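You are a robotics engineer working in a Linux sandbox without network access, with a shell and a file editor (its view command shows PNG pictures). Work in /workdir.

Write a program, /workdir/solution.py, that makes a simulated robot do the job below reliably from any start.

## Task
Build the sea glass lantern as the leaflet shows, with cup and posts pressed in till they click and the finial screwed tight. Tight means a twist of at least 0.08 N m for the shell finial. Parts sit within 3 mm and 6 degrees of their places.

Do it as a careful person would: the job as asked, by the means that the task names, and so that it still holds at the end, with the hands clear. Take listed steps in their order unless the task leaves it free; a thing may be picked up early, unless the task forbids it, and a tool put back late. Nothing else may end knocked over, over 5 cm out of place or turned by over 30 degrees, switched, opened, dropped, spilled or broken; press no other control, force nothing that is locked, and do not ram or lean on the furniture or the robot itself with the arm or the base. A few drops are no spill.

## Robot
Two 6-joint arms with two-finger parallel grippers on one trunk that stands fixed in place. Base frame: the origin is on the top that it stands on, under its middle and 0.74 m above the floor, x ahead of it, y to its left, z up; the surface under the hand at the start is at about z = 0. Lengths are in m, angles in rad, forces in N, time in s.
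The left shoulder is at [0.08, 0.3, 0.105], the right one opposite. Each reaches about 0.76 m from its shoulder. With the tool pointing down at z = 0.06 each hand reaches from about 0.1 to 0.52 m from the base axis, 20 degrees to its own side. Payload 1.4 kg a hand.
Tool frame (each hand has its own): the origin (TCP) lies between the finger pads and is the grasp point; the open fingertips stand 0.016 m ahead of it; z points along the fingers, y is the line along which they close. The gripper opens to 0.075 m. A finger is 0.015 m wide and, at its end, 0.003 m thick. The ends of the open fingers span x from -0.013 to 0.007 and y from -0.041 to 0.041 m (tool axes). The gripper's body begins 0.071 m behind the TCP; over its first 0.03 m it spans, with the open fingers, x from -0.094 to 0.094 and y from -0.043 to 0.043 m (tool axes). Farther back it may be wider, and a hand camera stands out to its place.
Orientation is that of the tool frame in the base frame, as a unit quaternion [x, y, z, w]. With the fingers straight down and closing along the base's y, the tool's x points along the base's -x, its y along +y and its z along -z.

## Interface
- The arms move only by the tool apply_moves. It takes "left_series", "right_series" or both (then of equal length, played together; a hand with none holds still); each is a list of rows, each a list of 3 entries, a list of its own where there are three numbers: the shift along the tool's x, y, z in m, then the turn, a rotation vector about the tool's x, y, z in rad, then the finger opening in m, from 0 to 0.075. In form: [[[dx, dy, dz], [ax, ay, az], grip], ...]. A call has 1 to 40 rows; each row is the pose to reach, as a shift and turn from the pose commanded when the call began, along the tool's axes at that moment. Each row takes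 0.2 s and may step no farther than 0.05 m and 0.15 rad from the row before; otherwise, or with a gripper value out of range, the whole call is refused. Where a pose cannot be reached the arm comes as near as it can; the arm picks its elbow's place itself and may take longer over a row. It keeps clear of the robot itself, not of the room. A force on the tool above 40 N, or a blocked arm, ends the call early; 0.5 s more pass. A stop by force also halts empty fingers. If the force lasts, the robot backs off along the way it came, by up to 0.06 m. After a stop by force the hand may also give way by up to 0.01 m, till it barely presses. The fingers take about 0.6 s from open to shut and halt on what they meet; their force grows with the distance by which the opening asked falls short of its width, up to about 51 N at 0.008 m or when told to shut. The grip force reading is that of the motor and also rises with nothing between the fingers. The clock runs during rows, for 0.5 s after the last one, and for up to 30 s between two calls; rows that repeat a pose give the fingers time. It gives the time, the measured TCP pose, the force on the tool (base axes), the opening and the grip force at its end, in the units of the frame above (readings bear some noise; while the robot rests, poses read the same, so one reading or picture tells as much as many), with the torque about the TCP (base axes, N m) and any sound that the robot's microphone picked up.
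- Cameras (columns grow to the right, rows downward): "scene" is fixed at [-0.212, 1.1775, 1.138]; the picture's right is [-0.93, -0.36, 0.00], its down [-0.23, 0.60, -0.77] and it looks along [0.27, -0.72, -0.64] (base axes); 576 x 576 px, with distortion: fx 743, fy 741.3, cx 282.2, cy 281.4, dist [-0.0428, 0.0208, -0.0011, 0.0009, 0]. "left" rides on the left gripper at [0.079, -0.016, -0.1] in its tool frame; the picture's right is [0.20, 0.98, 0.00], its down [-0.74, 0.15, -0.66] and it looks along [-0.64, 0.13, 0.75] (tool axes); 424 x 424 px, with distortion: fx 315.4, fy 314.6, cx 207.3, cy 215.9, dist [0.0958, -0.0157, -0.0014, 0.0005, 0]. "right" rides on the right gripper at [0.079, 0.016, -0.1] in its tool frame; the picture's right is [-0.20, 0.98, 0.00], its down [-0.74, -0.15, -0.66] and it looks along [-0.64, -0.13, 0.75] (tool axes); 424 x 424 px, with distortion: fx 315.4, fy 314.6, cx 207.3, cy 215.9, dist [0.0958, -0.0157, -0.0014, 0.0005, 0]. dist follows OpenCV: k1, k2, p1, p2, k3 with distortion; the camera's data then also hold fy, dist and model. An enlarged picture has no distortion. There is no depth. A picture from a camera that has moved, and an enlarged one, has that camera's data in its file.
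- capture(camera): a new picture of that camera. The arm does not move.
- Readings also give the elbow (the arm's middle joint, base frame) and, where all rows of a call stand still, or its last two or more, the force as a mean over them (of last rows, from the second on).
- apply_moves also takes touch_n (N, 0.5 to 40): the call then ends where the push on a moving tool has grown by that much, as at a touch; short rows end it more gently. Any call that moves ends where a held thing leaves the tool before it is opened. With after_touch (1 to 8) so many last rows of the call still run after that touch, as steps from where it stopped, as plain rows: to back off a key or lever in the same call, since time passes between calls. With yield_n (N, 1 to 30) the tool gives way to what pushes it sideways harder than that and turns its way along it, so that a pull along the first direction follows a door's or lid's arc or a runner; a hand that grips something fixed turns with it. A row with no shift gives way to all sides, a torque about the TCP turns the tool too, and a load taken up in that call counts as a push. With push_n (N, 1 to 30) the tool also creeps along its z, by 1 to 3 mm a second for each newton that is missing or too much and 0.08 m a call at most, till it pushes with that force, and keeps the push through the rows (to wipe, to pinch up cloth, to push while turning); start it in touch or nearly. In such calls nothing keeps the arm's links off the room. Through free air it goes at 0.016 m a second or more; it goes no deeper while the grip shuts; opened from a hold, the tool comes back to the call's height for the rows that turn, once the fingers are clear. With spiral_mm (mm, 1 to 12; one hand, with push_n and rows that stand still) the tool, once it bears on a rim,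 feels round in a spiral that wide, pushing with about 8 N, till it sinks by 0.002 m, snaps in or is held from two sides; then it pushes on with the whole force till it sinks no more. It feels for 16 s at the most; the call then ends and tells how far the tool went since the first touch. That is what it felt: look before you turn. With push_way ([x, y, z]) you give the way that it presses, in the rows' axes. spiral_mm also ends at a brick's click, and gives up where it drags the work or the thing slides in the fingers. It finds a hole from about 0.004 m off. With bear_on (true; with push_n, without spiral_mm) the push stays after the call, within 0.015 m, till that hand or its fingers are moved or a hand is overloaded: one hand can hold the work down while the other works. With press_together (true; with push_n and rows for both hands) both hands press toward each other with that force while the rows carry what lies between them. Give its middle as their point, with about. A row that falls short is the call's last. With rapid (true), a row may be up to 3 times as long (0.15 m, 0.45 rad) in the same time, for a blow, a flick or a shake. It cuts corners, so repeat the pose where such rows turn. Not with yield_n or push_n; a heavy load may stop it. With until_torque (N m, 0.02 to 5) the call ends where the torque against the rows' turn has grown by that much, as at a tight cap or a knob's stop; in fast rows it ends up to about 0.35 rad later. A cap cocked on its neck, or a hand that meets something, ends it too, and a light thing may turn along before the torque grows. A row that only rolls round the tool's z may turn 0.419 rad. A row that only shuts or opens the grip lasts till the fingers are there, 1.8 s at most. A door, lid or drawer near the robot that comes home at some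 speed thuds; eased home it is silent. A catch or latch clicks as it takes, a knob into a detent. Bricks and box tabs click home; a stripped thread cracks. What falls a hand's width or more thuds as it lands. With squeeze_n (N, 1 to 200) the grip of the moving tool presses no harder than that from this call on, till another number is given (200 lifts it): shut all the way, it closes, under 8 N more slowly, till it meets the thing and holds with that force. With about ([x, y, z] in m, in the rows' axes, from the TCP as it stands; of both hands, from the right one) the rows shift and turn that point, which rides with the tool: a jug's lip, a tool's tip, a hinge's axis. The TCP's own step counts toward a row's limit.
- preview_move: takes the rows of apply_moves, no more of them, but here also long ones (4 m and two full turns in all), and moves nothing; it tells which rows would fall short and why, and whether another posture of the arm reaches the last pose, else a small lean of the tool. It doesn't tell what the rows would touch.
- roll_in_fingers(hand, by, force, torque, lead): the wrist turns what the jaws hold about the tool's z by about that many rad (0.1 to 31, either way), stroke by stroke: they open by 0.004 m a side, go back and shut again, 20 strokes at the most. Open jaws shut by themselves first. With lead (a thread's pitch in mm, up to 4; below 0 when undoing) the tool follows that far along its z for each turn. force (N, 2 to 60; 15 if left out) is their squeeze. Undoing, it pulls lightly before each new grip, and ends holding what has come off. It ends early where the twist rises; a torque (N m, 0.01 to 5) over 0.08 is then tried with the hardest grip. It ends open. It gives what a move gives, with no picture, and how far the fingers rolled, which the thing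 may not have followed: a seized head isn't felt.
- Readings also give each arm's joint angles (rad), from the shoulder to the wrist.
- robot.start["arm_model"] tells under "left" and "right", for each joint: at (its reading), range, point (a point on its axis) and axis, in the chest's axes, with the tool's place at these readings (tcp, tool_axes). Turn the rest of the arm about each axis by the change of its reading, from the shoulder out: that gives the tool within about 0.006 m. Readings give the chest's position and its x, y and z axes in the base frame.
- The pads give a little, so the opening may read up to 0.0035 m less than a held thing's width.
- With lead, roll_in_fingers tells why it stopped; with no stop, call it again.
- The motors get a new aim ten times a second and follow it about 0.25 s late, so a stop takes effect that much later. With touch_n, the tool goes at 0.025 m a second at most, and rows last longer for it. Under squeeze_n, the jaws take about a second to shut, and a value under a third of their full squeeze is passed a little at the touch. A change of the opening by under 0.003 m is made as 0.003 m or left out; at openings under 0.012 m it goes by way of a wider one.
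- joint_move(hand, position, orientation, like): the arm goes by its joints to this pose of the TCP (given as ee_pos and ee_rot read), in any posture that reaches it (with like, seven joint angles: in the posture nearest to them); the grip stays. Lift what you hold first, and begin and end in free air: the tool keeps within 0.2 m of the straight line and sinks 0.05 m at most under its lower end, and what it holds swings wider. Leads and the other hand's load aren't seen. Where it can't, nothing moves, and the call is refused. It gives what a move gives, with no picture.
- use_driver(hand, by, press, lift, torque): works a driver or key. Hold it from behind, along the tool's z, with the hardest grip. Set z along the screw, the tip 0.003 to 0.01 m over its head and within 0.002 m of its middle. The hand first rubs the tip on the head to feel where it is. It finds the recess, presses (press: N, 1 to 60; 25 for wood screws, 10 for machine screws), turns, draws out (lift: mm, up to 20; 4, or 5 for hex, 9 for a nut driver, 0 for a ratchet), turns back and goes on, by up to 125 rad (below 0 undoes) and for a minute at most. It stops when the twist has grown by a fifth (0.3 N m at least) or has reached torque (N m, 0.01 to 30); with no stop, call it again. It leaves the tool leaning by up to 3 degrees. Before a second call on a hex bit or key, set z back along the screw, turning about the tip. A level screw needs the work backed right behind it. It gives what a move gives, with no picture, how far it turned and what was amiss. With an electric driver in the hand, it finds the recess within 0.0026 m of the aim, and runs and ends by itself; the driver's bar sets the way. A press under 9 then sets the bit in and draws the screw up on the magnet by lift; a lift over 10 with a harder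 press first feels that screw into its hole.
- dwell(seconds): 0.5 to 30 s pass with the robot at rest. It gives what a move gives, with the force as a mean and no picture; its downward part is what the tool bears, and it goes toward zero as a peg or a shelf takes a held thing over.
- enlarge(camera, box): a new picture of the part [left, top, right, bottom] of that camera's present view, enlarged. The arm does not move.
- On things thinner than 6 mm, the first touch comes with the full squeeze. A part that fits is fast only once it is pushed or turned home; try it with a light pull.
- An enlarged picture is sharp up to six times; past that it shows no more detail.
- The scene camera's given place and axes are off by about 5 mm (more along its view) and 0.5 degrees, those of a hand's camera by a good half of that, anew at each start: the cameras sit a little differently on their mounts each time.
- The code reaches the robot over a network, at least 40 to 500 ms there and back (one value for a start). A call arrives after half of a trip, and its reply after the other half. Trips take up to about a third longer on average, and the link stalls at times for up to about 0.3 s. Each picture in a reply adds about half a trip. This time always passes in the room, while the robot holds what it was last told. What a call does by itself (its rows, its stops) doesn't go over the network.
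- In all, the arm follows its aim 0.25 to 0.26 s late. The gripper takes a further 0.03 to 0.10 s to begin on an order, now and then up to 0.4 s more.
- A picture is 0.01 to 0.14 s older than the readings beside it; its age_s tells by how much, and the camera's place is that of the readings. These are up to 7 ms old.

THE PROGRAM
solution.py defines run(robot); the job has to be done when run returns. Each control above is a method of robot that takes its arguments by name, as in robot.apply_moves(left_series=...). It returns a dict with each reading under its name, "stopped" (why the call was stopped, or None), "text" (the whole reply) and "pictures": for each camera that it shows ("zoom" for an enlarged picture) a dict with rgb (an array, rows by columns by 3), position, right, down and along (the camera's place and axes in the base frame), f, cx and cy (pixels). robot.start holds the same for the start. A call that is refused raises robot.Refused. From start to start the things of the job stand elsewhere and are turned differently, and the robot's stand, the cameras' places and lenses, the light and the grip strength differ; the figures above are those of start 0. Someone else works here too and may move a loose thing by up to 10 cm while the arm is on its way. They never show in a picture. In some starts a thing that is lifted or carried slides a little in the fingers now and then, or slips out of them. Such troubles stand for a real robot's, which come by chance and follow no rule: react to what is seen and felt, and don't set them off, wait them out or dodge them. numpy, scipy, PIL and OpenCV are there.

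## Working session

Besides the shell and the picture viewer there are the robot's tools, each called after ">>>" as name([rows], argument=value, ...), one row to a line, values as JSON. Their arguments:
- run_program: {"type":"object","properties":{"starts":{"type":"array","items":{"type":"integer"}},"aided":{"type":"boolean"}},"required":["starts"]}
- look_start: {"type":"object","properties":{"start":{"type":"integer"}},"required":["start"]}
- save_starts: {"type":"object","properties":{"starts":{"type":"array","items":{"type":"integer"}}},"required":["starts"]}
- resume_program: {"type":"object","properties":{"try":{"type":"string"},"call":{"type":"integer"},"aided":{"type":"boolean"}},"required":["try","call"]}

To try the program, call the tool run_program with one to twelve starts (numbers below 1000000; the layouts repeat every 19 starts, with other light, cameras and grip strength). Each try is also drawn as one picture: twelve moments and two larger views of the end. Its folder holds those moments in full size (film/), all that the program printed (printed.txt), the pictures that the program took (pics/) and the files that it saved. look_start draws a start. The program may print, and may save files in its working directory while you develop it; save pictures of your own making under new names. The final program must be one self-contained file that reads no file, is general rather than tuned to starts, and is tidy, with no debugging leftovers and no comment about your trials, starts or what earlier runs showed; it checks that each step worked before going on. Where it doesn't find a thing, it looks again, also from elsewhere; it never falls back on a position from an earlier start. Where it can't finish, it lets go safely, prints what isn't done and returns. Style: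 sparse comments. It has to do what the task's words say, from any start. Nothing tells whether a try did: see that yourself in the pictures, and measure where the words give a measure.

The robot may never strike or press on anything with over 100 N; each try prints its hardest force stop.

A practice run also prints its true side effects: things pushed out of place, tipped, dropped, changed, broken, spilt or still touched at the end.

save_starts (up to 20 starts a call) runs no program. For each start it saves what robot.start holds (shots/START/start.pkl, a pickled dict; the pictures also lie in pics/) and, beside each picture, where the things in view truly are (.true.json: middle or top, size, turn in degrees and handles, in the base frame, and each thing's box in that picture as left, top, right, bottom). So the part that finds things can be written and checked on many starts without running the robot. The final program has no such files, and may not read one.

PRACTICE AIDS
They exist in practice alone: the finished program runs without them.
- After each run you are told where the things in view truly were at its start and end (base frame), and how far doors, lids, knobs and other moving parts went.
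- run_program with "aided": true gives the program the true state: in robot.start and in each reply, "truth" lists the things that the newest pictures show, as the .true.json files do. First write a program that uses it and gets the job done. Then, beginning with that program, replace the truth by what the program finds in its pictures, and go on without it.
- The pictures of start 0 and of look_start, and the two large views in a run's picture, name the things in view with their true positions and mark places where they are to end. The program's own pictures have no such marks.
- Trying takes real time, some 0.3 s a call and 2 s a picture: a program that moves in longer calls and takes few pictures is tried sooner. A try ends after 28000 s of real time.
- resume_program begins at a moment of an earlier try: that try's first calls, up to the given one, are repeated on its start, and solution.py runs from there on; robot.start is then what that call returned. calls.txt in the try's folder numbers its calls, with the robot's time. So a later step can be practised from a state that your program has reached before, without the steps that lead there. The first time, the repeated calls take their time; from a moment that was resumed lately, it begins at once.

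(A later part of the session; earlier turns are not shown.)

View /workdir/pics/v.png

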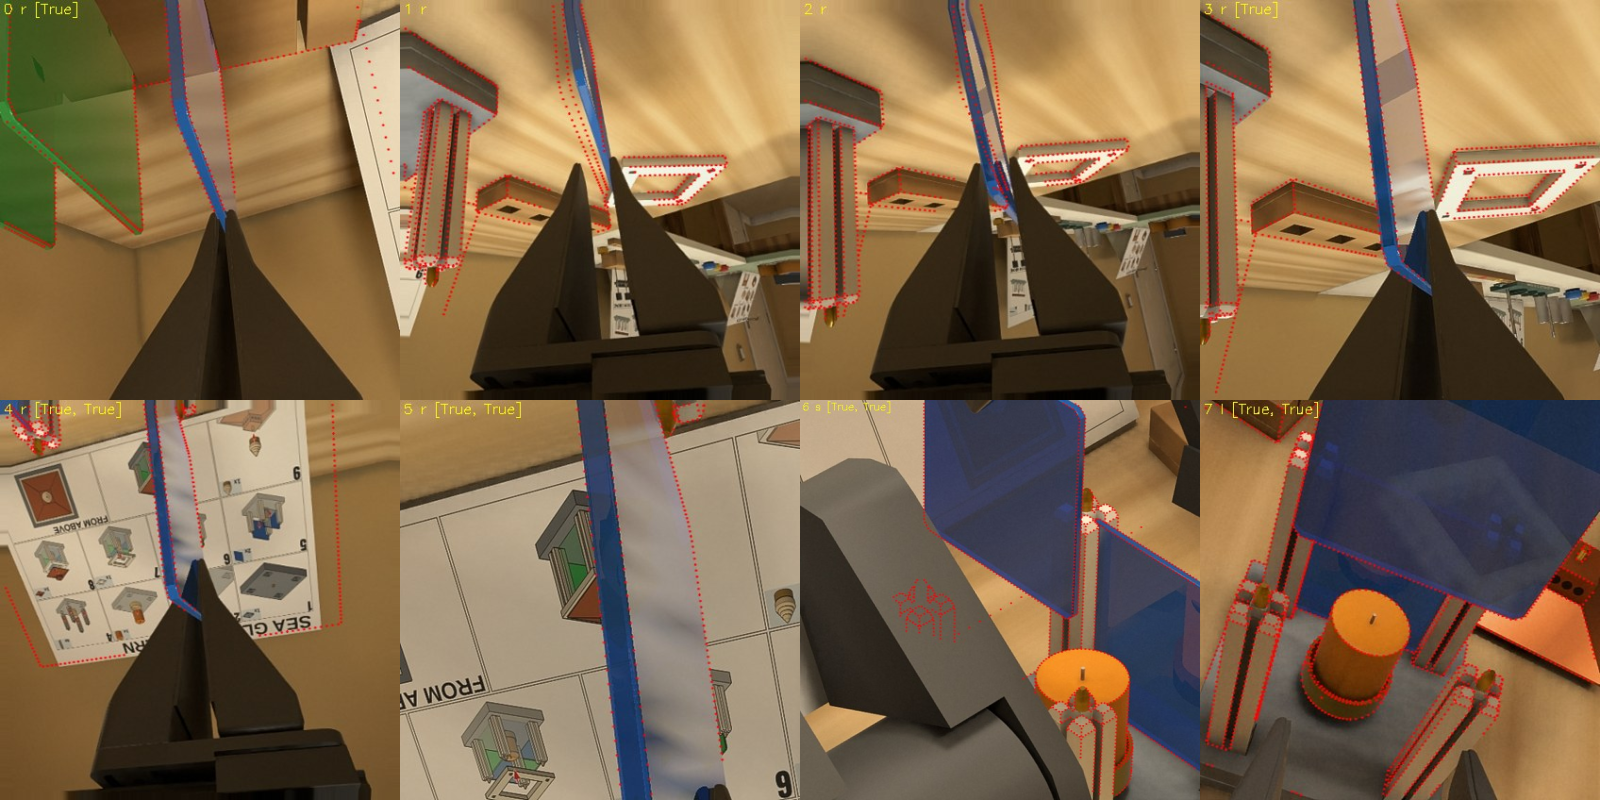

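```bash
cd /workdir && cat mk.sh && wc -l src/*.py
```

```text
#!/bin/sh
cd /workdir; cat src/[a-m]_*.py src/y_trace.py "$@" > solution.py; python3 -m py_compile solution.py
   193 src/a_kin.py
   220 src/b_shape.py
   285 src/c_world.py
   209 src/d_see.py
   153 src/d_spot.py
   288 src/e_plan.py
   150 src/f_rig.py
   253 src/h_work.py
   157 src/h_zfind.py
   264 src/i_build.py
   135 src/j_screw.py
   157 src/k_job.py
    62 src/x_collect.py
    43 src/x_collect2.py
    20 src/x_collect3.py
    47 src/x_drop.py
    14 src/x_fin.py
    11 src/x_fric.py
    35 src/x_one.py
    40 src/x_pos.py
    21 src/x_prev.py
    36 src/x_rig.py
    19 src/x_seed.py
    55 src/x_self.py
    18 src/x_settle.py
    19 src/x_slid.py
    17 src/x_survey.py
     8 src/x_survey2.py
    47 src/x_tumble.py
    13 src/x_two.py
    91 src/y_trace.py
  3080 total
```

```bash
cd /workdir && cat src/a_kin.py src/b_shape.py src/c_world.py
```

```text
"""Builds the sea glass lantern with two arms, guided by models of its parts that are fitted to the pictures."""
import collections
import contextlib
import itertools
import math

import cv2
import numpy as np
from scipy.sparse.csgraph import dijkstra
from scipy.spatial import ConvexHull, cKDTree
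from scipy.spatial.transform import Rotation

HANDS = ('left', 'right')
UP = np.array([0.0, 0.0, 1.0])


# ---------------------------------------------------------------- geometry

def unit(v):
    v = np.asarray(v, float)
    return v / np.maximum(np.linalg.norm(v, axis=-1, keepdims=True), 1e-12)


def turn(vector):
    return cv2.Rodrigues(np.asarray(vector, float))[0]


def turn_vector(R):
    return Rotation.from_matrix(R).as_rotvec()


def axis_turn(axis, angle):
    angle = np.asarray(angle, float)
    R = np.zeros(angle.shape + (3, 3))
    i, j = (axis + 1) % 3, (axis + 2) % 3
    R[..., axis, axis] = 1
    R[..., i, i] = R[..., j, j] = np.cos(angle)
    R[..., j, i] = np.sin(angle)
    R[..., i, j] = -np.sin(angle)
    return R


def pose(p=(0, 0, 0), R=None):
    p = np.asarray(p, float)
    R = np.eye(3) if R is None else R
    T = np.zeros(np.broadcast_shapes(p.shape[:-1], R.shape[:-2]) + (4, 4))
    T[..., :3, :3], T[..., :3, 3], T[..., 3, 3] = R, p, 1
    return T


def flat_pose(x, y, z=0.0, yaw=0.0):
    return pose((x, y, z), axis_turn(2, yaw))


def inverse(T):
    R = np.swapaxes(T[..., :3, :3], -1, -2)
    return pose(-(R @ T[..., :3, 3:])[..., 0], R)


def apply(T, points):
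    return np.asarray(points, float) @ np.swapaxes(T[..., :3, :3], -1, -2) + (T[:3, 3] if T.ndim == 2 else T[..., None, :3, 3])


def shifted(T, by):
    T = T.copy()
    T[..., :3, 3] += by
    return T


def nudged(T, step):
    """The pose T, shifted and turned about its own origin along the outer axes."""
    return pose(T[:3, 3] + step[:3], turn(step[3:]) @ T[:3, :3])


def difference(A, B):
    """The step that takes pose B to pose A."""
    return np.r_[A[:3, 3] - B[:3, 3], turn_vector(A[:3, :3] @ B[:3, :3].T)]


def yaw_of(T):
    return math.atan2(T[1, 0] - T[0, 1], T[0, 0] + T[1, 1])


def tilt_of(T):
    return math.acos(np.clip(T[2, 2], -1, 1))


def wrap(angle, period=2 * math.pi):
    return (angle + period / 2) % period - period / 2


def down_tool(heading, tilt):
    """Tool axes: fingers down and leaning by tilt toward the heading, closing across the heading."""
    return axis_turn(2, heading) @ axis_turn(1, -np.asarray(tilt, float)) @ DOWN


# ---------------------------------------------------------------- arms

DOWN = np.diag([-1.0, 1.0, -1.0])
FOOT = {'left': np.array([0.06, 0.3, 0.0]), 'right': np.array([0.06, -0.3, 0.0])}
SHOULDER = np.array([0.02, 0.0, 0.105])
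UPPER_ARM = np.array([0.0, 0.0, 0.264])
FOREARM = np.array([0.245, 0.0, 0.06])
WRIST = np.array([0.0, 0.0, -0.074])
WRIST_TO_TCP = np.array([0.044, 0.0, 0.1663])
JOINT_LOW = np.array([-2.58, -1.535, 0.035, -1.535, -1.535, -2.059])
JOINT_HIGH = np.array([2.58, 2.059, 3.054, 1.535, 1.535, 2.059])
LIMIT_ROOM = 0.03
LINK_MASSES = ((1, 1, 1.2, (0, 0, 0.158)), (2, 2, 0.9, (0.122, 0, 0.03)), (3, 3, 0.45, (0.05, 0, -0.05)),
               (5, 5, 0.9, (-0.044, 0, -0.1)))


def links(q):
    """Frames of the turret, upper arm, forearm, wrist, hand and tool, from the arm's foot."""
    q = np.asarray(q, float)
    R0 = axis_turn(2, q[..., 0])
    R1 = R0 @ axis_turn(1, q[..., 1])
    R2 = R1 @ axis_turn(1, q[..., 2] - math.pi / 2)
    R3 = R2 @ axis_turn(1, q[..., 3] - math.pi / 2)
    R4 = R3 @ axis_turn(0, q[..., 4])
    R5 = R4 @ axis_turn(2, q[..., 5]) @ DOWN
    shoulder = R0 @ SHOULDER
    elbow = shoulder + R1 @ UPPER_ARM
    wrist = elbow + R2 @ FOREARM
    centre = wrist + R3 @ WRIST
    return [pose(R=R0), pose(shoulder, R1), pose(elbow, R2), pose(wrist, R3), pose(centre, R4), pose(centre + R5 @ WRIST_TO_TCP, R5)]


def joint_lines(frames):
    """A point on each joint's axis, and the axis."""
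    which = ((0, 2), (1, 1), (2, 1), (3, 1), (4, 0), (4, 2))
    return (np.stack([frames[k][..., :3, 3] for k, _ in which], -2),
            np.stack([frames[k][..., :3, axis] for k, axis in which], -2))


def gravity_load(q):
    """The torque that the arm's weight puts on each joint."""
    frames = links(q)
    points, axes = joint_lines(frames)
    load = np.zeros(np.shape(q))
    for link, last_joint, mass, middle in LINK_MASSES:
        lever = apply(frames[link], [middle]) - points
        load[..., :last_joint + 1] += (np.cross(lever, -9.81 * mass * UP) * axes).sum(-1)[..., :last_joint + 1]
    return load


class Arm:
    """An arm whose foot and joint angles differ from its readings by the given errors."""

    def __init__(self, hand, foot_error=(0,) * 6, offsets=0.0):
        self.hand, self.foot = hand, nudged(pose(FOOT[hand]), np.asarray(foot_error, float))
        self.offsets, self.low, self.high = offsets, JOINT_LOW + offsets, JOINT_HIGH + offsets

    def links(self, q):
        return [self.foot @ frame for frame in links(q)]

    def forward(self, q):
        return self.foot @ links(q)[-1]

    def reach(self, T):
        """Joint angles for tool poses, and the room that is left to the nearest limit (below 0: out of reach)."""
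        T = inverse(self.foot) @ T
        R = T[..., :3, :3]
        centre = T[..., :3, 3] - R @ WRIST_TO_TCP
        q0 = np.arctan2(centre[..., 1], centre[..., 0])
        M = axis_turn(2, -q0) @ R @ DOWN
        pitch = np.arctan2(M[..., 0, 2], M[..., 2, 2])
        q4 = np.arcsin(np.clip(-M[..., 1, 2], -1, 1))
        q5 = np.arctan2(M[..., 1, 0], M[..., 1, 1])
        radius = np.hypot(centre[..., 0], centre[..., 1])
        x = radius - SHOULDER[0] - WRIST[2] * np.sin(pitch)
        z = centre[..., 2] - SHOULDER[2] - WRIST[2] * np.cos(pitch)
        a, b = UPPER_ARM[2], np.linalg.norm(FOREARM)
        bend = np.arccos(np.clip((x * x + z * z - a * a - b * b) / (2 * a * b), -1, 1))
        q1 = np.arctan2(x, z) - np.arctan2(b * np.sin(bend), a + b * np.cos(bend))
        q2 = bend + math.atan2(FOREARM[2], FOREARM[0])
        q = np.stack([q0, q1, q2, wrap(pitch + math.pi - q1 - q2), q4, q5], -1)
        room = np.minimum(q - self.low, self.high - q).min(-1)
        return q, np.minimum(room, np.minimum(bend - 0.3, (radius - 0.07) * 10)) - LIMIT_ROOM

    def solve(self, T):
        return self.reach(T)[0]

    def jacobian(self, q, point):
        points, axes = joint_lines(self.links(q))
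        return np.c_[np.cross(axes, point - points), axes].T


AS_READ = {hand: Arm(hand) for hand in HANDS}


def joint_reading(reply, hand):
    return AS_READ[hand].solve(pose(reply[hand + '_ee_pos'], Rotation.from_quat(reply[hand + '_ee_rot']).as_matrix()))


# ---------------------------------------------------------------- shapes

class Solid:
    """A convex solid, given by its corners."""

    def __init__(self, *corners):
        self.corners = np.vstack(corners).astype(float)
        planes = ConvexHull(self.corners).equations
        self.planes = planes[np.unique(planes.round(5) + 0.0, axis=0, return_index=True)[1]]
        self.middle = (self.corners.min(0) + self.corners.max(0)) / 2
        self.radius = np.linalg.norm(self.corners - self.middle, axis=1).max()

    def distance(self, points):
        return (points @ self.planes[:, :3].T + self.planes[:, 3]).max(-1)

    def hides(self, points, eye, grow):
        """Which of the points the solid hides from the eye."""
        near = passes_near(points, eye, self.middle, self.radius + 2 * abs(grow))
        if near.any():
            height = points[near] @ self.planes[:, :3].T + self.planes[:, 3] - grow
            slope = (eye - points[near]) @ self.planes[:, :3].T
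            at = -height / np.where(np.abs(slope) < 1e-12, 1e-12, slope)
            enter = np.where(slope <= -1e-12, at, 0).max(1)
            leave = np.where(slope > -1e-12, at, 1).min(1)
            near[near] = np.maximum(enter, 0) < np.minimum(leave, 1)
        return near


def passes_near(points, eye, middle, radius):
    rays = eye - points
    along = np.clip(((middle - points) * rays).sum(-1) / (rays * rays).sum(-1), 0, 1)
    return np.linalg.norm(points + along[..., None] * rays - middle, axis=-1) < radius


def box(x, y, z):
    return Solid(list(itertools.product(x, y, z)))


def rectangle(half_x, half_y, z, x=0.0, y=0.0):
    return np.array([(x + a * half_x, y + b * half_y, z) for a, b in ((1, 1), (-1, 1), (-1, -1), (1, -1))])


def square(half, z, x=0.0, y=0.0):
    return rectangle(half, half, z, x, y)


def circle(radius, z, n=16):
    a = np.arange(n) * 2 * math.pi / n
    return np.c_[radius * np.cos(a), radius * np.sin(a), np.full(n, z)]


def turned(profile, n=24):
    return Solid(*[circle(r, z, n) for r, z in profile])


def walls(profile):
    return [a + b for a, b in zip(profile, profile[1:])]


def loop(points):
    return list(zip(points, np.roll(points, -1, 0)))


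def cage(*levels):
    """The edges of a stack of polygons."""
    return [e for level in levels for e in loop(level)] + [e for a, b in zip(levels, levels[1:]) for e in zip(a, b)]


def quarters(*points):
    return [np.vstack(points) @ axis_turn(2, k * math.pi / 2).T for k in range(4)]


def along_edges(edges, lengths, gap):
    """Evenly spread points on edges, and the edge of each."""
    counts = np.clip(np.round(lengths / gap), 1, 60).astype(int)
    edge = np.repeat(np.arange(len(edges)), counts)
    share = (np.arange(len(edge)) - np.repeat(np.cumsum(counts) - counts, counts) + 0.5) / counts[edge]
    return edges[edge, 0] + (edges[edge, 1] - edges[edge, 0]) * share[:, None], edge


class Shape:
    """Solids that hide, a hull that collides, and the edges that show in a picture."""

    def __init__(self, solids, edges=(), rings=(), cones=(), hull=None, period=math.pi / 2):
        self.solids, self.hull, self.cones, self.period = list(solids), list(hull or solids), list(cones), period
        ring_edges = [e for r, z in rings for e in loop(circle(r * 1.001, z, 36 if r > 0.005 else 12))]
        self.edges = np.array(list(edges) + ring_edges).reshape(-1, 2, 3)
        self.corners = np.vstack([s.corners for s in self.hull])
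        self.middle = (self.corners.min(0) + self.corners.max(0)) / 2
        self.radius = np.linalg.norm(self.corners - self.middle, axis=1).max()
        self.skin = self.spread_over_hull(300)

    def spread_over_hull(self, count):
        faces = np.vstack([s.corners[ConvexHull(s.corners).simplices] for s in self.hull])
        area = np.linalg.norm(np.cross(faces[:, 1] - faces[:, 0], faces[:, 2] - faces[:, 0]), axis=1)
        random = np.random.default_rng(0)
        chosen = faces[random.choice(len(faces), count, p=area / area.sum())]
        return (chosen * random.dirichlet(np.ones(3), count)[..., None]).sum(1)

    def edges_from(self, eye):
        """The edges, with the outlines that the round walls have from this eye."""
        outlines = []
        for r0, z0, r1, z1 in self.cones:
            cosine = (r0 + (r1 - r0) * (eye[2] - z0) / (z1 - z0)) / max(math.hypot(*eye[:2]), 1e-6)
            if abs(cosine) < 1:
                for a in math.atan2(eye[1], eye[0]) + np.array([-1, 1]) * math.acos(cosine):
                    outlines.append([(r * math.cos(a), r * math.sin(a), z) for r, z in ((r0, z0), (r1, z1))])
        return np.vstack([self.edges, np.reshape(outlines, (-1, 2, 3))])

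    def hides(self, points, eye, grow=-0.0002):
        hidden = passes_near(points, eye, self.middle, self.radius + 2 * abs(grow))
        if hidden.any():
            hidden[hidden] = np.any([solid.hides(points[hidden], eye, grow) for solid in self.solids], 0)
        return hidden

    def distance(self, points):
        return np.min([s.distance(points) for s in self.hull], 0)


# ---------------------------------------------------------------- the kit

BASE_TOP = 0.026
PITCH = 0.048
SOCKET = 0.0105
SOCKET_FLOOR = 0.012
POST_SHOULDER = 0.114
POST_LENGTH = 0.124
PANE_HALF = 0.0435
PANE_HEIGHT = 0.098
FRAME_HEIGHT = 0.012
ROOF_EAVE = 0.0095
ROOF_TOP = 0.0505
STUD_TIP = 0.0585
CUP_FLOOR = 0.011
CUP_HEIGHT = 0.024
WICK, WICK_RADIUS = np.linspace(0.051, 0.0535, 6)[:, None] * UP, 0.0008


def base_shape():
    pin = [(0.00375, BASE_TOP), (0.00375, 0.0318), (0.0026, 0.033)]
    solids = [box((-0.07, 0.07), (-0.07, 0.07), (0.002, SOCKET_FLOOR)), turned(pin, 12)]
    for strip in ((-0.07, -PITCH - SOCKET), (SOCKET - PITCH, PITCH - SOCKET), (PITCH + SOCKET, 0.07)):
        solids += [box(strip, (-0.07, 0.07), (0.002, BASE_TOP)), box((-0.07, 0.07), strip, (0.002, BASE_TOP))]
    edges = cage(square(0.07, 0.002), square(0.07, BASE_TOP))
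    for x, y, _ in square(PITCH, 0):
        edges += loop(square(SOCKET, BASE_TOP, x, y))
    return Shape(solids, edges, cones=walls(pin), hull=[box((-0.07, 0.07), (-0.07, 0.07), (0, BASE_TOP)), solids[1]])


def post_shape():
    pin = [(0.0029, 0.112), (0.0029, 0.121), (0.0012, POST_LENGTH)]
    middle = (0.00597, 0.00597)
    bars = quarters(square(0.00403, BASE_TOP - SOCKET_FLOOR, *middle), square(0.00403, 0.11, *middle), square(0.00262, POST_SHOULDER, *middle))
    foot = [square(0.01, 0), square(0.01, BASE_TOP - SOCKET_FLOOR)]
    edges = loop(foot[0]) + list(zip(*foot))
    for bar in bars:
        edges += list(zip(bar[[0, 1, 3]], bar[[4, 5, 7]])) + cage(bar[4:8], bar[8:])
    solids = [box((-0.004, 0.004), (-0.004, 0.004), (0, 0.112)), turned(pin, 12), Solid(*foot)] + [Solid(bar) for bar in bars]
    return Shape(solids, edges, cones=walls(pin), hull=[Solid(square(0.01, 0), square(0.01, POST_SHOULDER)), solids[1]])


def pane_shape():
    half = [(PANE_HALF - 0.003, 0), (PANE_HALF, 0.003), (PANE_HALF, PANE_HEIGHT - 0.003), (PANE_HALF - 0.003, PANE_HEIGHT)]
    faces = [np.array([(x, y, z) for x, z in half + [(-x, z) for x, z in half[::-1]]]) for y in (-0.0015, 0.0015)]
    return Shape([Solid(*faces)], loop(faces[0]) + loop(faces[1]), period=math.pi)


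def frame_shape():
    bars = quarters(list(itertools.product((0.0392, 0.061), (-0.061, 0.061), (0, FRAME_HEIGHT))))
    edges = [e for half in (0.0392, 0.061) for e in cage(square(half, 0), square(half, FRAME_HEIGHT))]
    for x, y, _ in square(PITCH, 0):
        edges += loop(square(0.00365, FRAME_HEIGHT, x, y))
    return Shape([Solid(bar) for bar in bars], edges)


def roof_shape():
    levels = [square(0.055, ROOF_EAVE), square(0.017, 0.0307), square(0.017, ROOF_TOP)]
    stud = [(0.0029, ROOF_TOP), (0.0029, STUD_TIP)]
    solids = [Solid(*levels[:2]), Solid(*levels[1:]), turned(stud, 12), Solid(square(0.037, 0), square(0.038, ROOF_EAVE))]
    return Shape(solids, cage(*levels), rings=stud, cones=walls(stud))


def cup_shape():
    outer, inner = circle(0.0235, 0, 18), circle(0.0223, 0, 18)
    wall = [(0.0235, 0.009), (0.0235, CUP_HEIGHT)]
    foot = turned([(0.0115, 0), (0.0115, 0.009)])
    solids = [foot, turned([wall[0], (0.0235, CUP_FLOOR)])]
    solids += [Solid([p + z * UP for p in (outer[k], outer[k - 1], inner[k], inner[k - 1]) for _, z in wall]) for k in range(18)]
    return Shape(solids, rings=wall + [(0.022, CUP_HEIGHT), (0.0115, 0), (0.004, 0)], cones=walls(wall), hull=[foot, turned(wall)], period=0)
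< truncated lines 385-389 >
...36)], rings=wall, cones=walls(wall), period=0)


def finial_shape():
    collar = [(0.0125, 0), (0.0125, 0.011)]
    shell = [(0.0124, 0.011), (0.0138, 0.0145), (0.0138, 0.0222), (0.0014, 0.044)]
    return Shape([turned(collar), turned(shell)], rings=collar + [(0.0041, 0), shell[2]], cones=walls(collar) + walls(shell), period=0)


def block_shape(half_x, half_y, height):
    levels = [rectangle(half_x, half_y, z) for z in (0, height)]
    return Shape([Solid(*levels)], cage(*levels), period=math.pi)


def leaflet_shape():
    sheet = np.array([(-0.0965, 0.209, 0.004), (-0.0965, -0.209, 0.004), (0.056, -0.209, 0.265), (0.056, 0.209, 0.265)])
    return Shape([Solid(sheet, rectangle(0.0965, 0.209, 0))], loop(sheet), period=2 * math.pi)


SHAPES = {'base': base_shape(), 'post': post_shape(), 'pane': pane_shape(), 'frame': frame_shape(), 'roof': roof_shape(),
          'cup': cup_shape(), 'candle': candle_shape(), 'finial': finial_shape(), 'leaflet': leaflet_shape(),
          'post block': block_shape(0.1, 0.03, 0.028), 'pane block': block_shape(0.085, 0.052, 0.026)}
KIT = ('leaflet', 'base', 'roof', 'pane block', 'post block', 'frame', 'candle', 'cup', 'finial')
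RACKS = {'post block': ('post', [flat_pose(x, 0, 0.008) for x in (-0.075, -0.025, 0.025, 0.075)]),
         'pane block': ('pane', [flat_pose(x, 0, 0.008, math.pi / 2) for x in (-0.06, -0.02, 0.02, 0.06)])}


# ---------------------------------------------------------------- the robot's own body

# Sections of a finger: z, back edge x, inner face y, outer face y.
FINGER_SECTIONS = np.array([(0.016, -0.006, 0.0, 0.003), (-0.005, -0.023, 0.0005, 0.007), (-0.038, -0.05, 0.002, 0.018),
                            (-0.058, -0.094, 0.003, 0.024)])
FINGER_FRONT = 0.007


def finger_shape():
    levels = [list(itertools.product((back, FINGER_FRONT), (inner, outer), (z,))) for z, back, inner, outer in FINGER_SECTIONS]
    return Shape([Solid(*levels[:3]), Solid(*levels[2:])])


def finger_balls():
    balls = []
    for z in (0.0143, 0.009, 0.003, -0.004, -0.012, -0.022, -0.034, -0.046, -0.056):
        back, inner, outer = (np.interp(-z, -FINGER_SECTIONS[:, 0], FINGER_SECTIONS[:, k]) for k in (1, 2, 3))
        r = (outer - inner) / 2
        for x in np.linspace(back + r, FINGER_FRONT - r, int((FINGER_FRONT - back) / (1.6 * r + 0.004)) + 2):
            balls.append((x, inner + r, z, r))
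    return np.array(balls)


def rod(start, end, radius, count):
    return np.c_[np.linspace(start, end, count), np.full(count, radius)]


FINGER, FINGER_BALLS = finger_shape(), finger_balls()
PALM = Shape([box((-0.094, 0.009), (-0.07, 0.07), (-0.085, -0.056))])
LINK_BALLS = {
    1: np.vstack([rod((0, 0, 0), (0, 0, 0.2), 0.045, 5), rod((0, 0, 0.264), (0, 0, 0.264), 0.056, 1)]),
    2: np.vstack([rod((0.04, 0, 0.05), (0.245, 0, 0.06), 0.044, 6)]),
    3: np.vstack([rod((0.045, 0, -0.074), (0.075, 0, -0.074), 0.041, 2), rod((0.04, 0, -0.025), (0.04, 0, -0.025), 0.042, 1)]),
    5: np.vstack([rod((-0.044, 0, -0.105), (-0.044, 0, -0.17), 0.035, 3), rod((-0.005, 0, -0.122), (0.06, 0, -0.122), 0.017, 4),
                  rod((-0.08, 0, -0.097), (-0.08, 0, -0.097), 0.02, 1)]
                 + [rod((-0.083, y, -0.074), (-0.004, y, -0.074), 0.016, 5) for y in (-0.031, 0, 0.031)])}
POLE = np.vstack([rod((0, 0, 0.0), (0, 0, 0.075), 0.062, 3), rod((0, 0, 0.085), (-0.22, 0, 0.62), 0.035, 16)])
UPPER_ARM_BALLS = len(LINK_BALLS[1])


# The controller will not let these balls on the right hand touch these rounded boxes (middle, half size, rounding).
GUARD_FINGER = np.array([(5, 3, 9, 17), (-15, 2, 1, 20), (1, 7, -31, 24), (-39, 4, -36, 29), (-76, 10, -62, 33), (-3, 14, -61, 28)]) / 1000
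GUARD_PALM = np.array([(-76, 20, -77, 36), (-76, -20, -77, 36), (-12, 24, -75, 34), (-12, -24, -75, 34), (-42, 0, -115, 46),
                       (-48, 0, -173, 46), (84, 20, -110, 29), (77, 16, -130, 21), (31, 11, -118, 21)]) / 1000
GUARD_UPPER_ARM = (((-0.002, 0, 0.018), (0, 0, 0.02), 0.033), ((0.005, 0, 0.12), (0.009, 0.007, 0.1), 0.007))
GUARD_FOOT = ((0, 0, 0.016), (0.011, 0.08, 0.029), 0.015)


def guard_balls(hand, gap):
    finger = GUARD_FINGER + (0, gap / 2, 0, 0)
    return np.vstack([finger, finger * (1, -1, 1, 1), GUARD_PALM * (1, 1 if hand == 'right' else -1, 1, 1)])


def box_distance(points, middle, half, rounding):
    beyond = np.abs(points - middle) - half
    return np.linalg.norm(np.maximum(beyond, 0), axis=-1) + np.minimum(beyond.max(-1), 0) - rounding


def guard_distance(hand, readings, balls):
    frames = AS_READ[hand].links(readings)
    points = apply(frames[5], balls[:, :3])
    gaps = [box_distance(apply(inverse(frames[1]), points), *part) for part in GUARD_UPPER_ARM]
    gaps += [box_distance(points - foot, *GUARD_FOOT) for foot in FOOT.values()]
    return (np.min(gaps, 0) - balls[:, 3]).min(1)


def arm_balls(arm, q, gap):
    """Middles and radii of balls that fill the arm, from the shoulder to the fingertips."""
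    frames = arm.links(q)
    camera = (0.085, -0.017 if arm.hand == 'left' else 0.017, -0.107, 0.027)
    finger = FINGER_BALLS + (0, gap / 2, 0, 0)
    groups = dict(LINK_BALLS)
    groups[5] = np.vstack([groups[5], camera, finger, finger * (1, -1, 1, 1)])
    return (np.concatenate([apply(frames[k], balls[:, :3]) for k, balls in groups.items()], -2),
            np.concatenate([balls[:, 3] for balls in groups.values()]))


# ---------------------------------------------------------------- what is known of the world

DEGREE = math.pi / 180
PLAY = np.array([0.0025, 0, 0, 0, 0, 0.0007])
# The errors of an arm: joint offsets, stray errors that change with posture, sag for each N m, and the place of its foot.
ARM_ERRORS = np.array([np.zeros(6), np.zeros(6), [0, 0.0012, 0.0017, 0.0052, 0.01, 0.005], [0, 0, 0, 0, -0.012, 0]])
ARM_SPREAD = np.array([[0.008, 0.008, 0.009, 0.048, 0.028, 0.04], [0.0022, 0.0022, 0.0026, 0.0034, 0.0034, 0.0034],
                       [0, 0.0003, 0.0003, 0.002, 0.003, 0.003], [0.025, 0.015, 0.01, 0.004, 0.006, 0]])
ARM_TERMS = {'left': np.arange(24).reshape(4, 6), 'right': np.arange(24, 48).reshape(4, 6)}
BODY_COUNT = 20
FRONT_WALL = 0.72
TABLE_SIZE = (0.78, 0.98)
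IN_RACK = np.array([0.0003, 0.0003, 0.0002, 0.0035, 0.0035, 0.005])


def spread(shift, height, tilt, yaw):
    return np.array([shift, shift, height, tilt * DEGREE, tilt * DEGREE, yaw * DEGREE])


def twists(point, axes):
    return np.block([[axes, np.cross(point, axes.T).T], [np.zeros((3, 3)), axes]])


class Body:
    """A camera or a thing. Its pose is held relative to its parent: the table (None), a hand or another body."""

    def __init__(self, kind, slot):
        self.kind, self.slot, self.shape = kind, slot, SHAPES.get(kind)
        self.parent, self.anchor = None, None
        self.checked, self.seated, self.blueness, self.grasps = False, False, 0.0, []
        self.lost_at, self.lost_yaw = None, 0.0

    def __str__(self):
        return self.kind

    @property
    def root(self):
        return self.parent if isinstance(self.parent, Body) else self


class World:
    """One Kalman filter over the errors of both arms, the mounts of the cameras and the poses of all things."""

    def __init__(self, start):
        size = 48 + 6 * BODY_COUNT
        self.x, self.P, self.bodies = np.zeros(size), np.zeros((size, size)), []
        self.q = {hand: joint_reading(start, hand) for hand in HANDS}
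        self.gap = {hand: start[hand + '_finger_gap'] for hand in HANDS}
        self.wall = -0.47
        self.play = {hand: np.zeros(6) for hand in HANDS}
        self.cameras = {camera: self.add('camera') for camera in HANDS + ('scene',)}
        self.put(self.cameras['scene'], camera_pose(start['pictures']['scene']), spread(0.006, 0.015, 0.5, 0.5))
        for hand, terms in ARM_TERMS.items():
            self.x[terms], self.P[terms, terms] = ARM_ERRORS, ARM_SPREAD ** 2
            tool = AS_READ[hand].forward(self.q[hand])
            self.put(self.cameras[hand], inverse(tool) @ camera_pose(start['pictures'][hand]), spread(0.002, 0.004, 0.3, 0.3), hand)
            # The readings are truest in the resting posture.
            self.x, self.P = self.corrected(self.x, self.P, self.slopes(hand, tool[:3, 3]), tool[:3, 3] - self.pose(hand)[:3, 3],
                                            np.full(3, 0.002 ** -2))
        self.kit = [self.add(kind) for kind in KIT]
        for rack, (kind, places) in RACKS.items():
            for place in places:
                self.kit.append(self.add(kind))
                self.put(self.kit[-1], place, IN_RACK, self.all(rack)[0])

    def add(self, kind):
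        first = 48 + 6 * len(self.bodies)
        self.bodies.append(Body(kind, slice(first, first + 6)))
        return self.bodies[-1]

    def all(self, kind):
        return [body for body in self.kit if body.kind == kind]

    def things(self):
        return [body for body in self.kit if body.root.anchor is not None]

    def missing(self):
        return [body for body in self.kit if body.anchor is None]

    def unchecked(self):
        return [body for body in self.things() if body.parent is None and not body.checked]

    def children(self, parent):
        return [body for body in self.kit if body.parent == parent]

    def family(self, body):
        return [body] + self.children(body)

    def put(self, body, local, sigmas, parent=None, about=None):
        """Set a pose in the parent's frame afresh; the sigmas hold along the body's own axes, or those of about."""
        body.parent, body.anchor = parent, local.copy()
        self.x[body.slot], self.P[body.slot], self.P[:, body.slot] = 0, 0, 0
        self.doubt(body, sigmas, about)

    def forget(self, body):
        body.parent, body.anchor, body.checked, body.seated = None, None, False, False

    def lose(self, body):
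        body.lost_at, body.lost_yaw = apply(self.pose(body), body.shape.middle) * (1, 1, 0), yaw_of(self.pose(body))
        self.forget(body)

    def doubt(self, body, sigmas, about=None):
        local = self.local(body)
        about = local if about is None else about
        A = np.zeros((6, 6))
        A[:3, :3] = A[3:, 3:] = about[:3, :3]
        A[:3, 3:] = np.cross(about[:3, :3].T, local[:3, 3] - about[:3, 3]).T
        self.P[body.slot, body.slot] += (A * sigmas ** 2) @ A.T

    def local(self, body):
        return nudged(body.anchor, self.x[body.slot])

    def height(self, body):
        return max([body.shape.corners[:, 2].max()] + [apply(self.local(child), child.shape.corners)[:, 2].max() for child in self.children(body)])

    def on_table(self, points):
        x, y = FRONT_WALL - points[..., 0], points[..., 1] - self.wall
        return (x > 0) & (x < TABLE_SIZE[0]) & (y > -0.1) & (y < TABLE_SIZE[1])

    def arm(self, hand):
        return Arm(hand, self.x[ARM_TERMS[hand][3]], self.x[ARM_TERMS[hand][0]])

    def joint_errors(self, hand, q):
        offsets, stray, sag, _ = self.x[ARM_TERMS[hand]]
        return offsets + stray + sag * gravity_load(q)

    def joints(self, hand):
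        """The joint angles as they truly are."""
        return self.q[hand] + self.joint_errors(hand, self.q[hand]) + self.play[hand]

    def note_joints(self, hand, q, by_way_of=()):
        """Take new readings. The farther the arm has gone, the less is still known of its stray errors."""
        for step in np.diff([self.q[hand], *by_way_of, q], axis=0):
            self.play[hand] = np.clip(self.play[hand] - step, -PLAY, PLAY)
        moved = np.abs(q - self.q[hand])
        keep = math.exp(-np.linalg.norm(moved) / 0.7) * (1 - 0.2 * np.minimum(moved / 0.01, 1))
        terms = ARM_TERMS[hand][1]
        self.x[terms] *= keep
        self.P[terms] *= keep[:, None]
        self.P[:, terms] *= keep
        self.P[terms, terms] += (1 - keep ** 2) * ARM_SPREAD[1] ** 2
        self.q[hand] = q

    def pose(self, node):
        if node is None:
            return np.eye(4)
        return self.arm(node).forward(self.joints(node)) if node in HANDS else self.pose(node.parent) @ self.local(node)

    def motion(self, node):
        """The pose of a hand or body, and its twist about the origin for a change in each term of the state."""
        G = np.zeros((6, len(self.x)))
        if node is None:
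            return np.eye(4), G
        if node in HANDS:
            arm, q = self.arm(node), self.joints(node)
            J = arm.jacobian(q, np.zeros(3))
            G[:, ARM_TERMS[node].ravel()] = np.c_[J, J, J * gravity_load(q), twists(arm.foot[:3, 3], np.eye(3))]
            return arm.forward(q), G
        above, G = self.motion(node.parent)
        T = above @ self.local(node)
        G[:, node.slot] = twists(T[:3, 3], above[:3, :3])
        return T, G

    def slopes(self, node, point):
        """How a point that rides on a hand or body moves with each term of the state."""
        G = self.motion(node)[1]
        return G[:3] + np.cross(G[3:].T, point).T

    def doubt_between(self, a, b, point):
        """The largest level doubt of where a point of a lies on b, and its direction."""
        J = (self.slopes(a, point) - self.slopes(b, point))[:2]
        values, vectors = np.linalg.eigh(J @ self.P @ J.T)
        return math.sqrt(values[1]), np.r_[vectors[:, 1], 0]

    def corrected(self, x0, P, slopes, misses, weights):
        """One step of the iterated update from the prior x0, P; gives the new state and its covariance."""
        used = np.flatnonzero(slopes.any(0))
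        J = slopes[:, used]
        H = J.T @ (J * weights[:, None])
        gain = np.linalg.solve(np.eye(len(used)) + P[np.ix_(used, used)] @ H, P[used]).T
        x = x0 + gain @ (J.T @ (weights * misses) + H @ (self.x - x0)[used])
        P = P - gain @ H @ P[used]
        return x, (P + P.T) / 2

    def balls(self, hand):
        return np.column_stack(arm_balls(self.arm(hand), self.joints(hand), self.gap[hand]))

    def hidden(self, points, camera, eye, but=(), hands=HANDS):
        """Which points the robot, or things other than those named, hide from a camera at eye."""
        hidden = np.zeros(len(points), bool)
        covers = [(body.shape, self.pose(body), -0.0002) for body in self.things() if body not in but]
        balls = [POLE]
        for hand in hands:
            tool = self.pose(hand)
            for side in (1, -1):
                finger = tool @ pose((0, side * self.gap[hand] / 2, 0), np.diag([1.0, side, 1.0]))
                covers.append((FINGER, finger, 0.0015))
            if hand == camera:
                covers.append((PALM, tool, 0.0))
            else:
                balls.append(self.balls(hand)[:-2 * len(FINGER_BALLS)])
        for shape, T, grow in covers:
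            back = inverse(T)
            hidden |= shape.hides(apply(back, points), apply(back, eye), grow)
        balls = np.vstack(balls)
        return hidden | passes_near(points[:, None], eye, balls[:, :3], balls[:, 3]).any(1)
```

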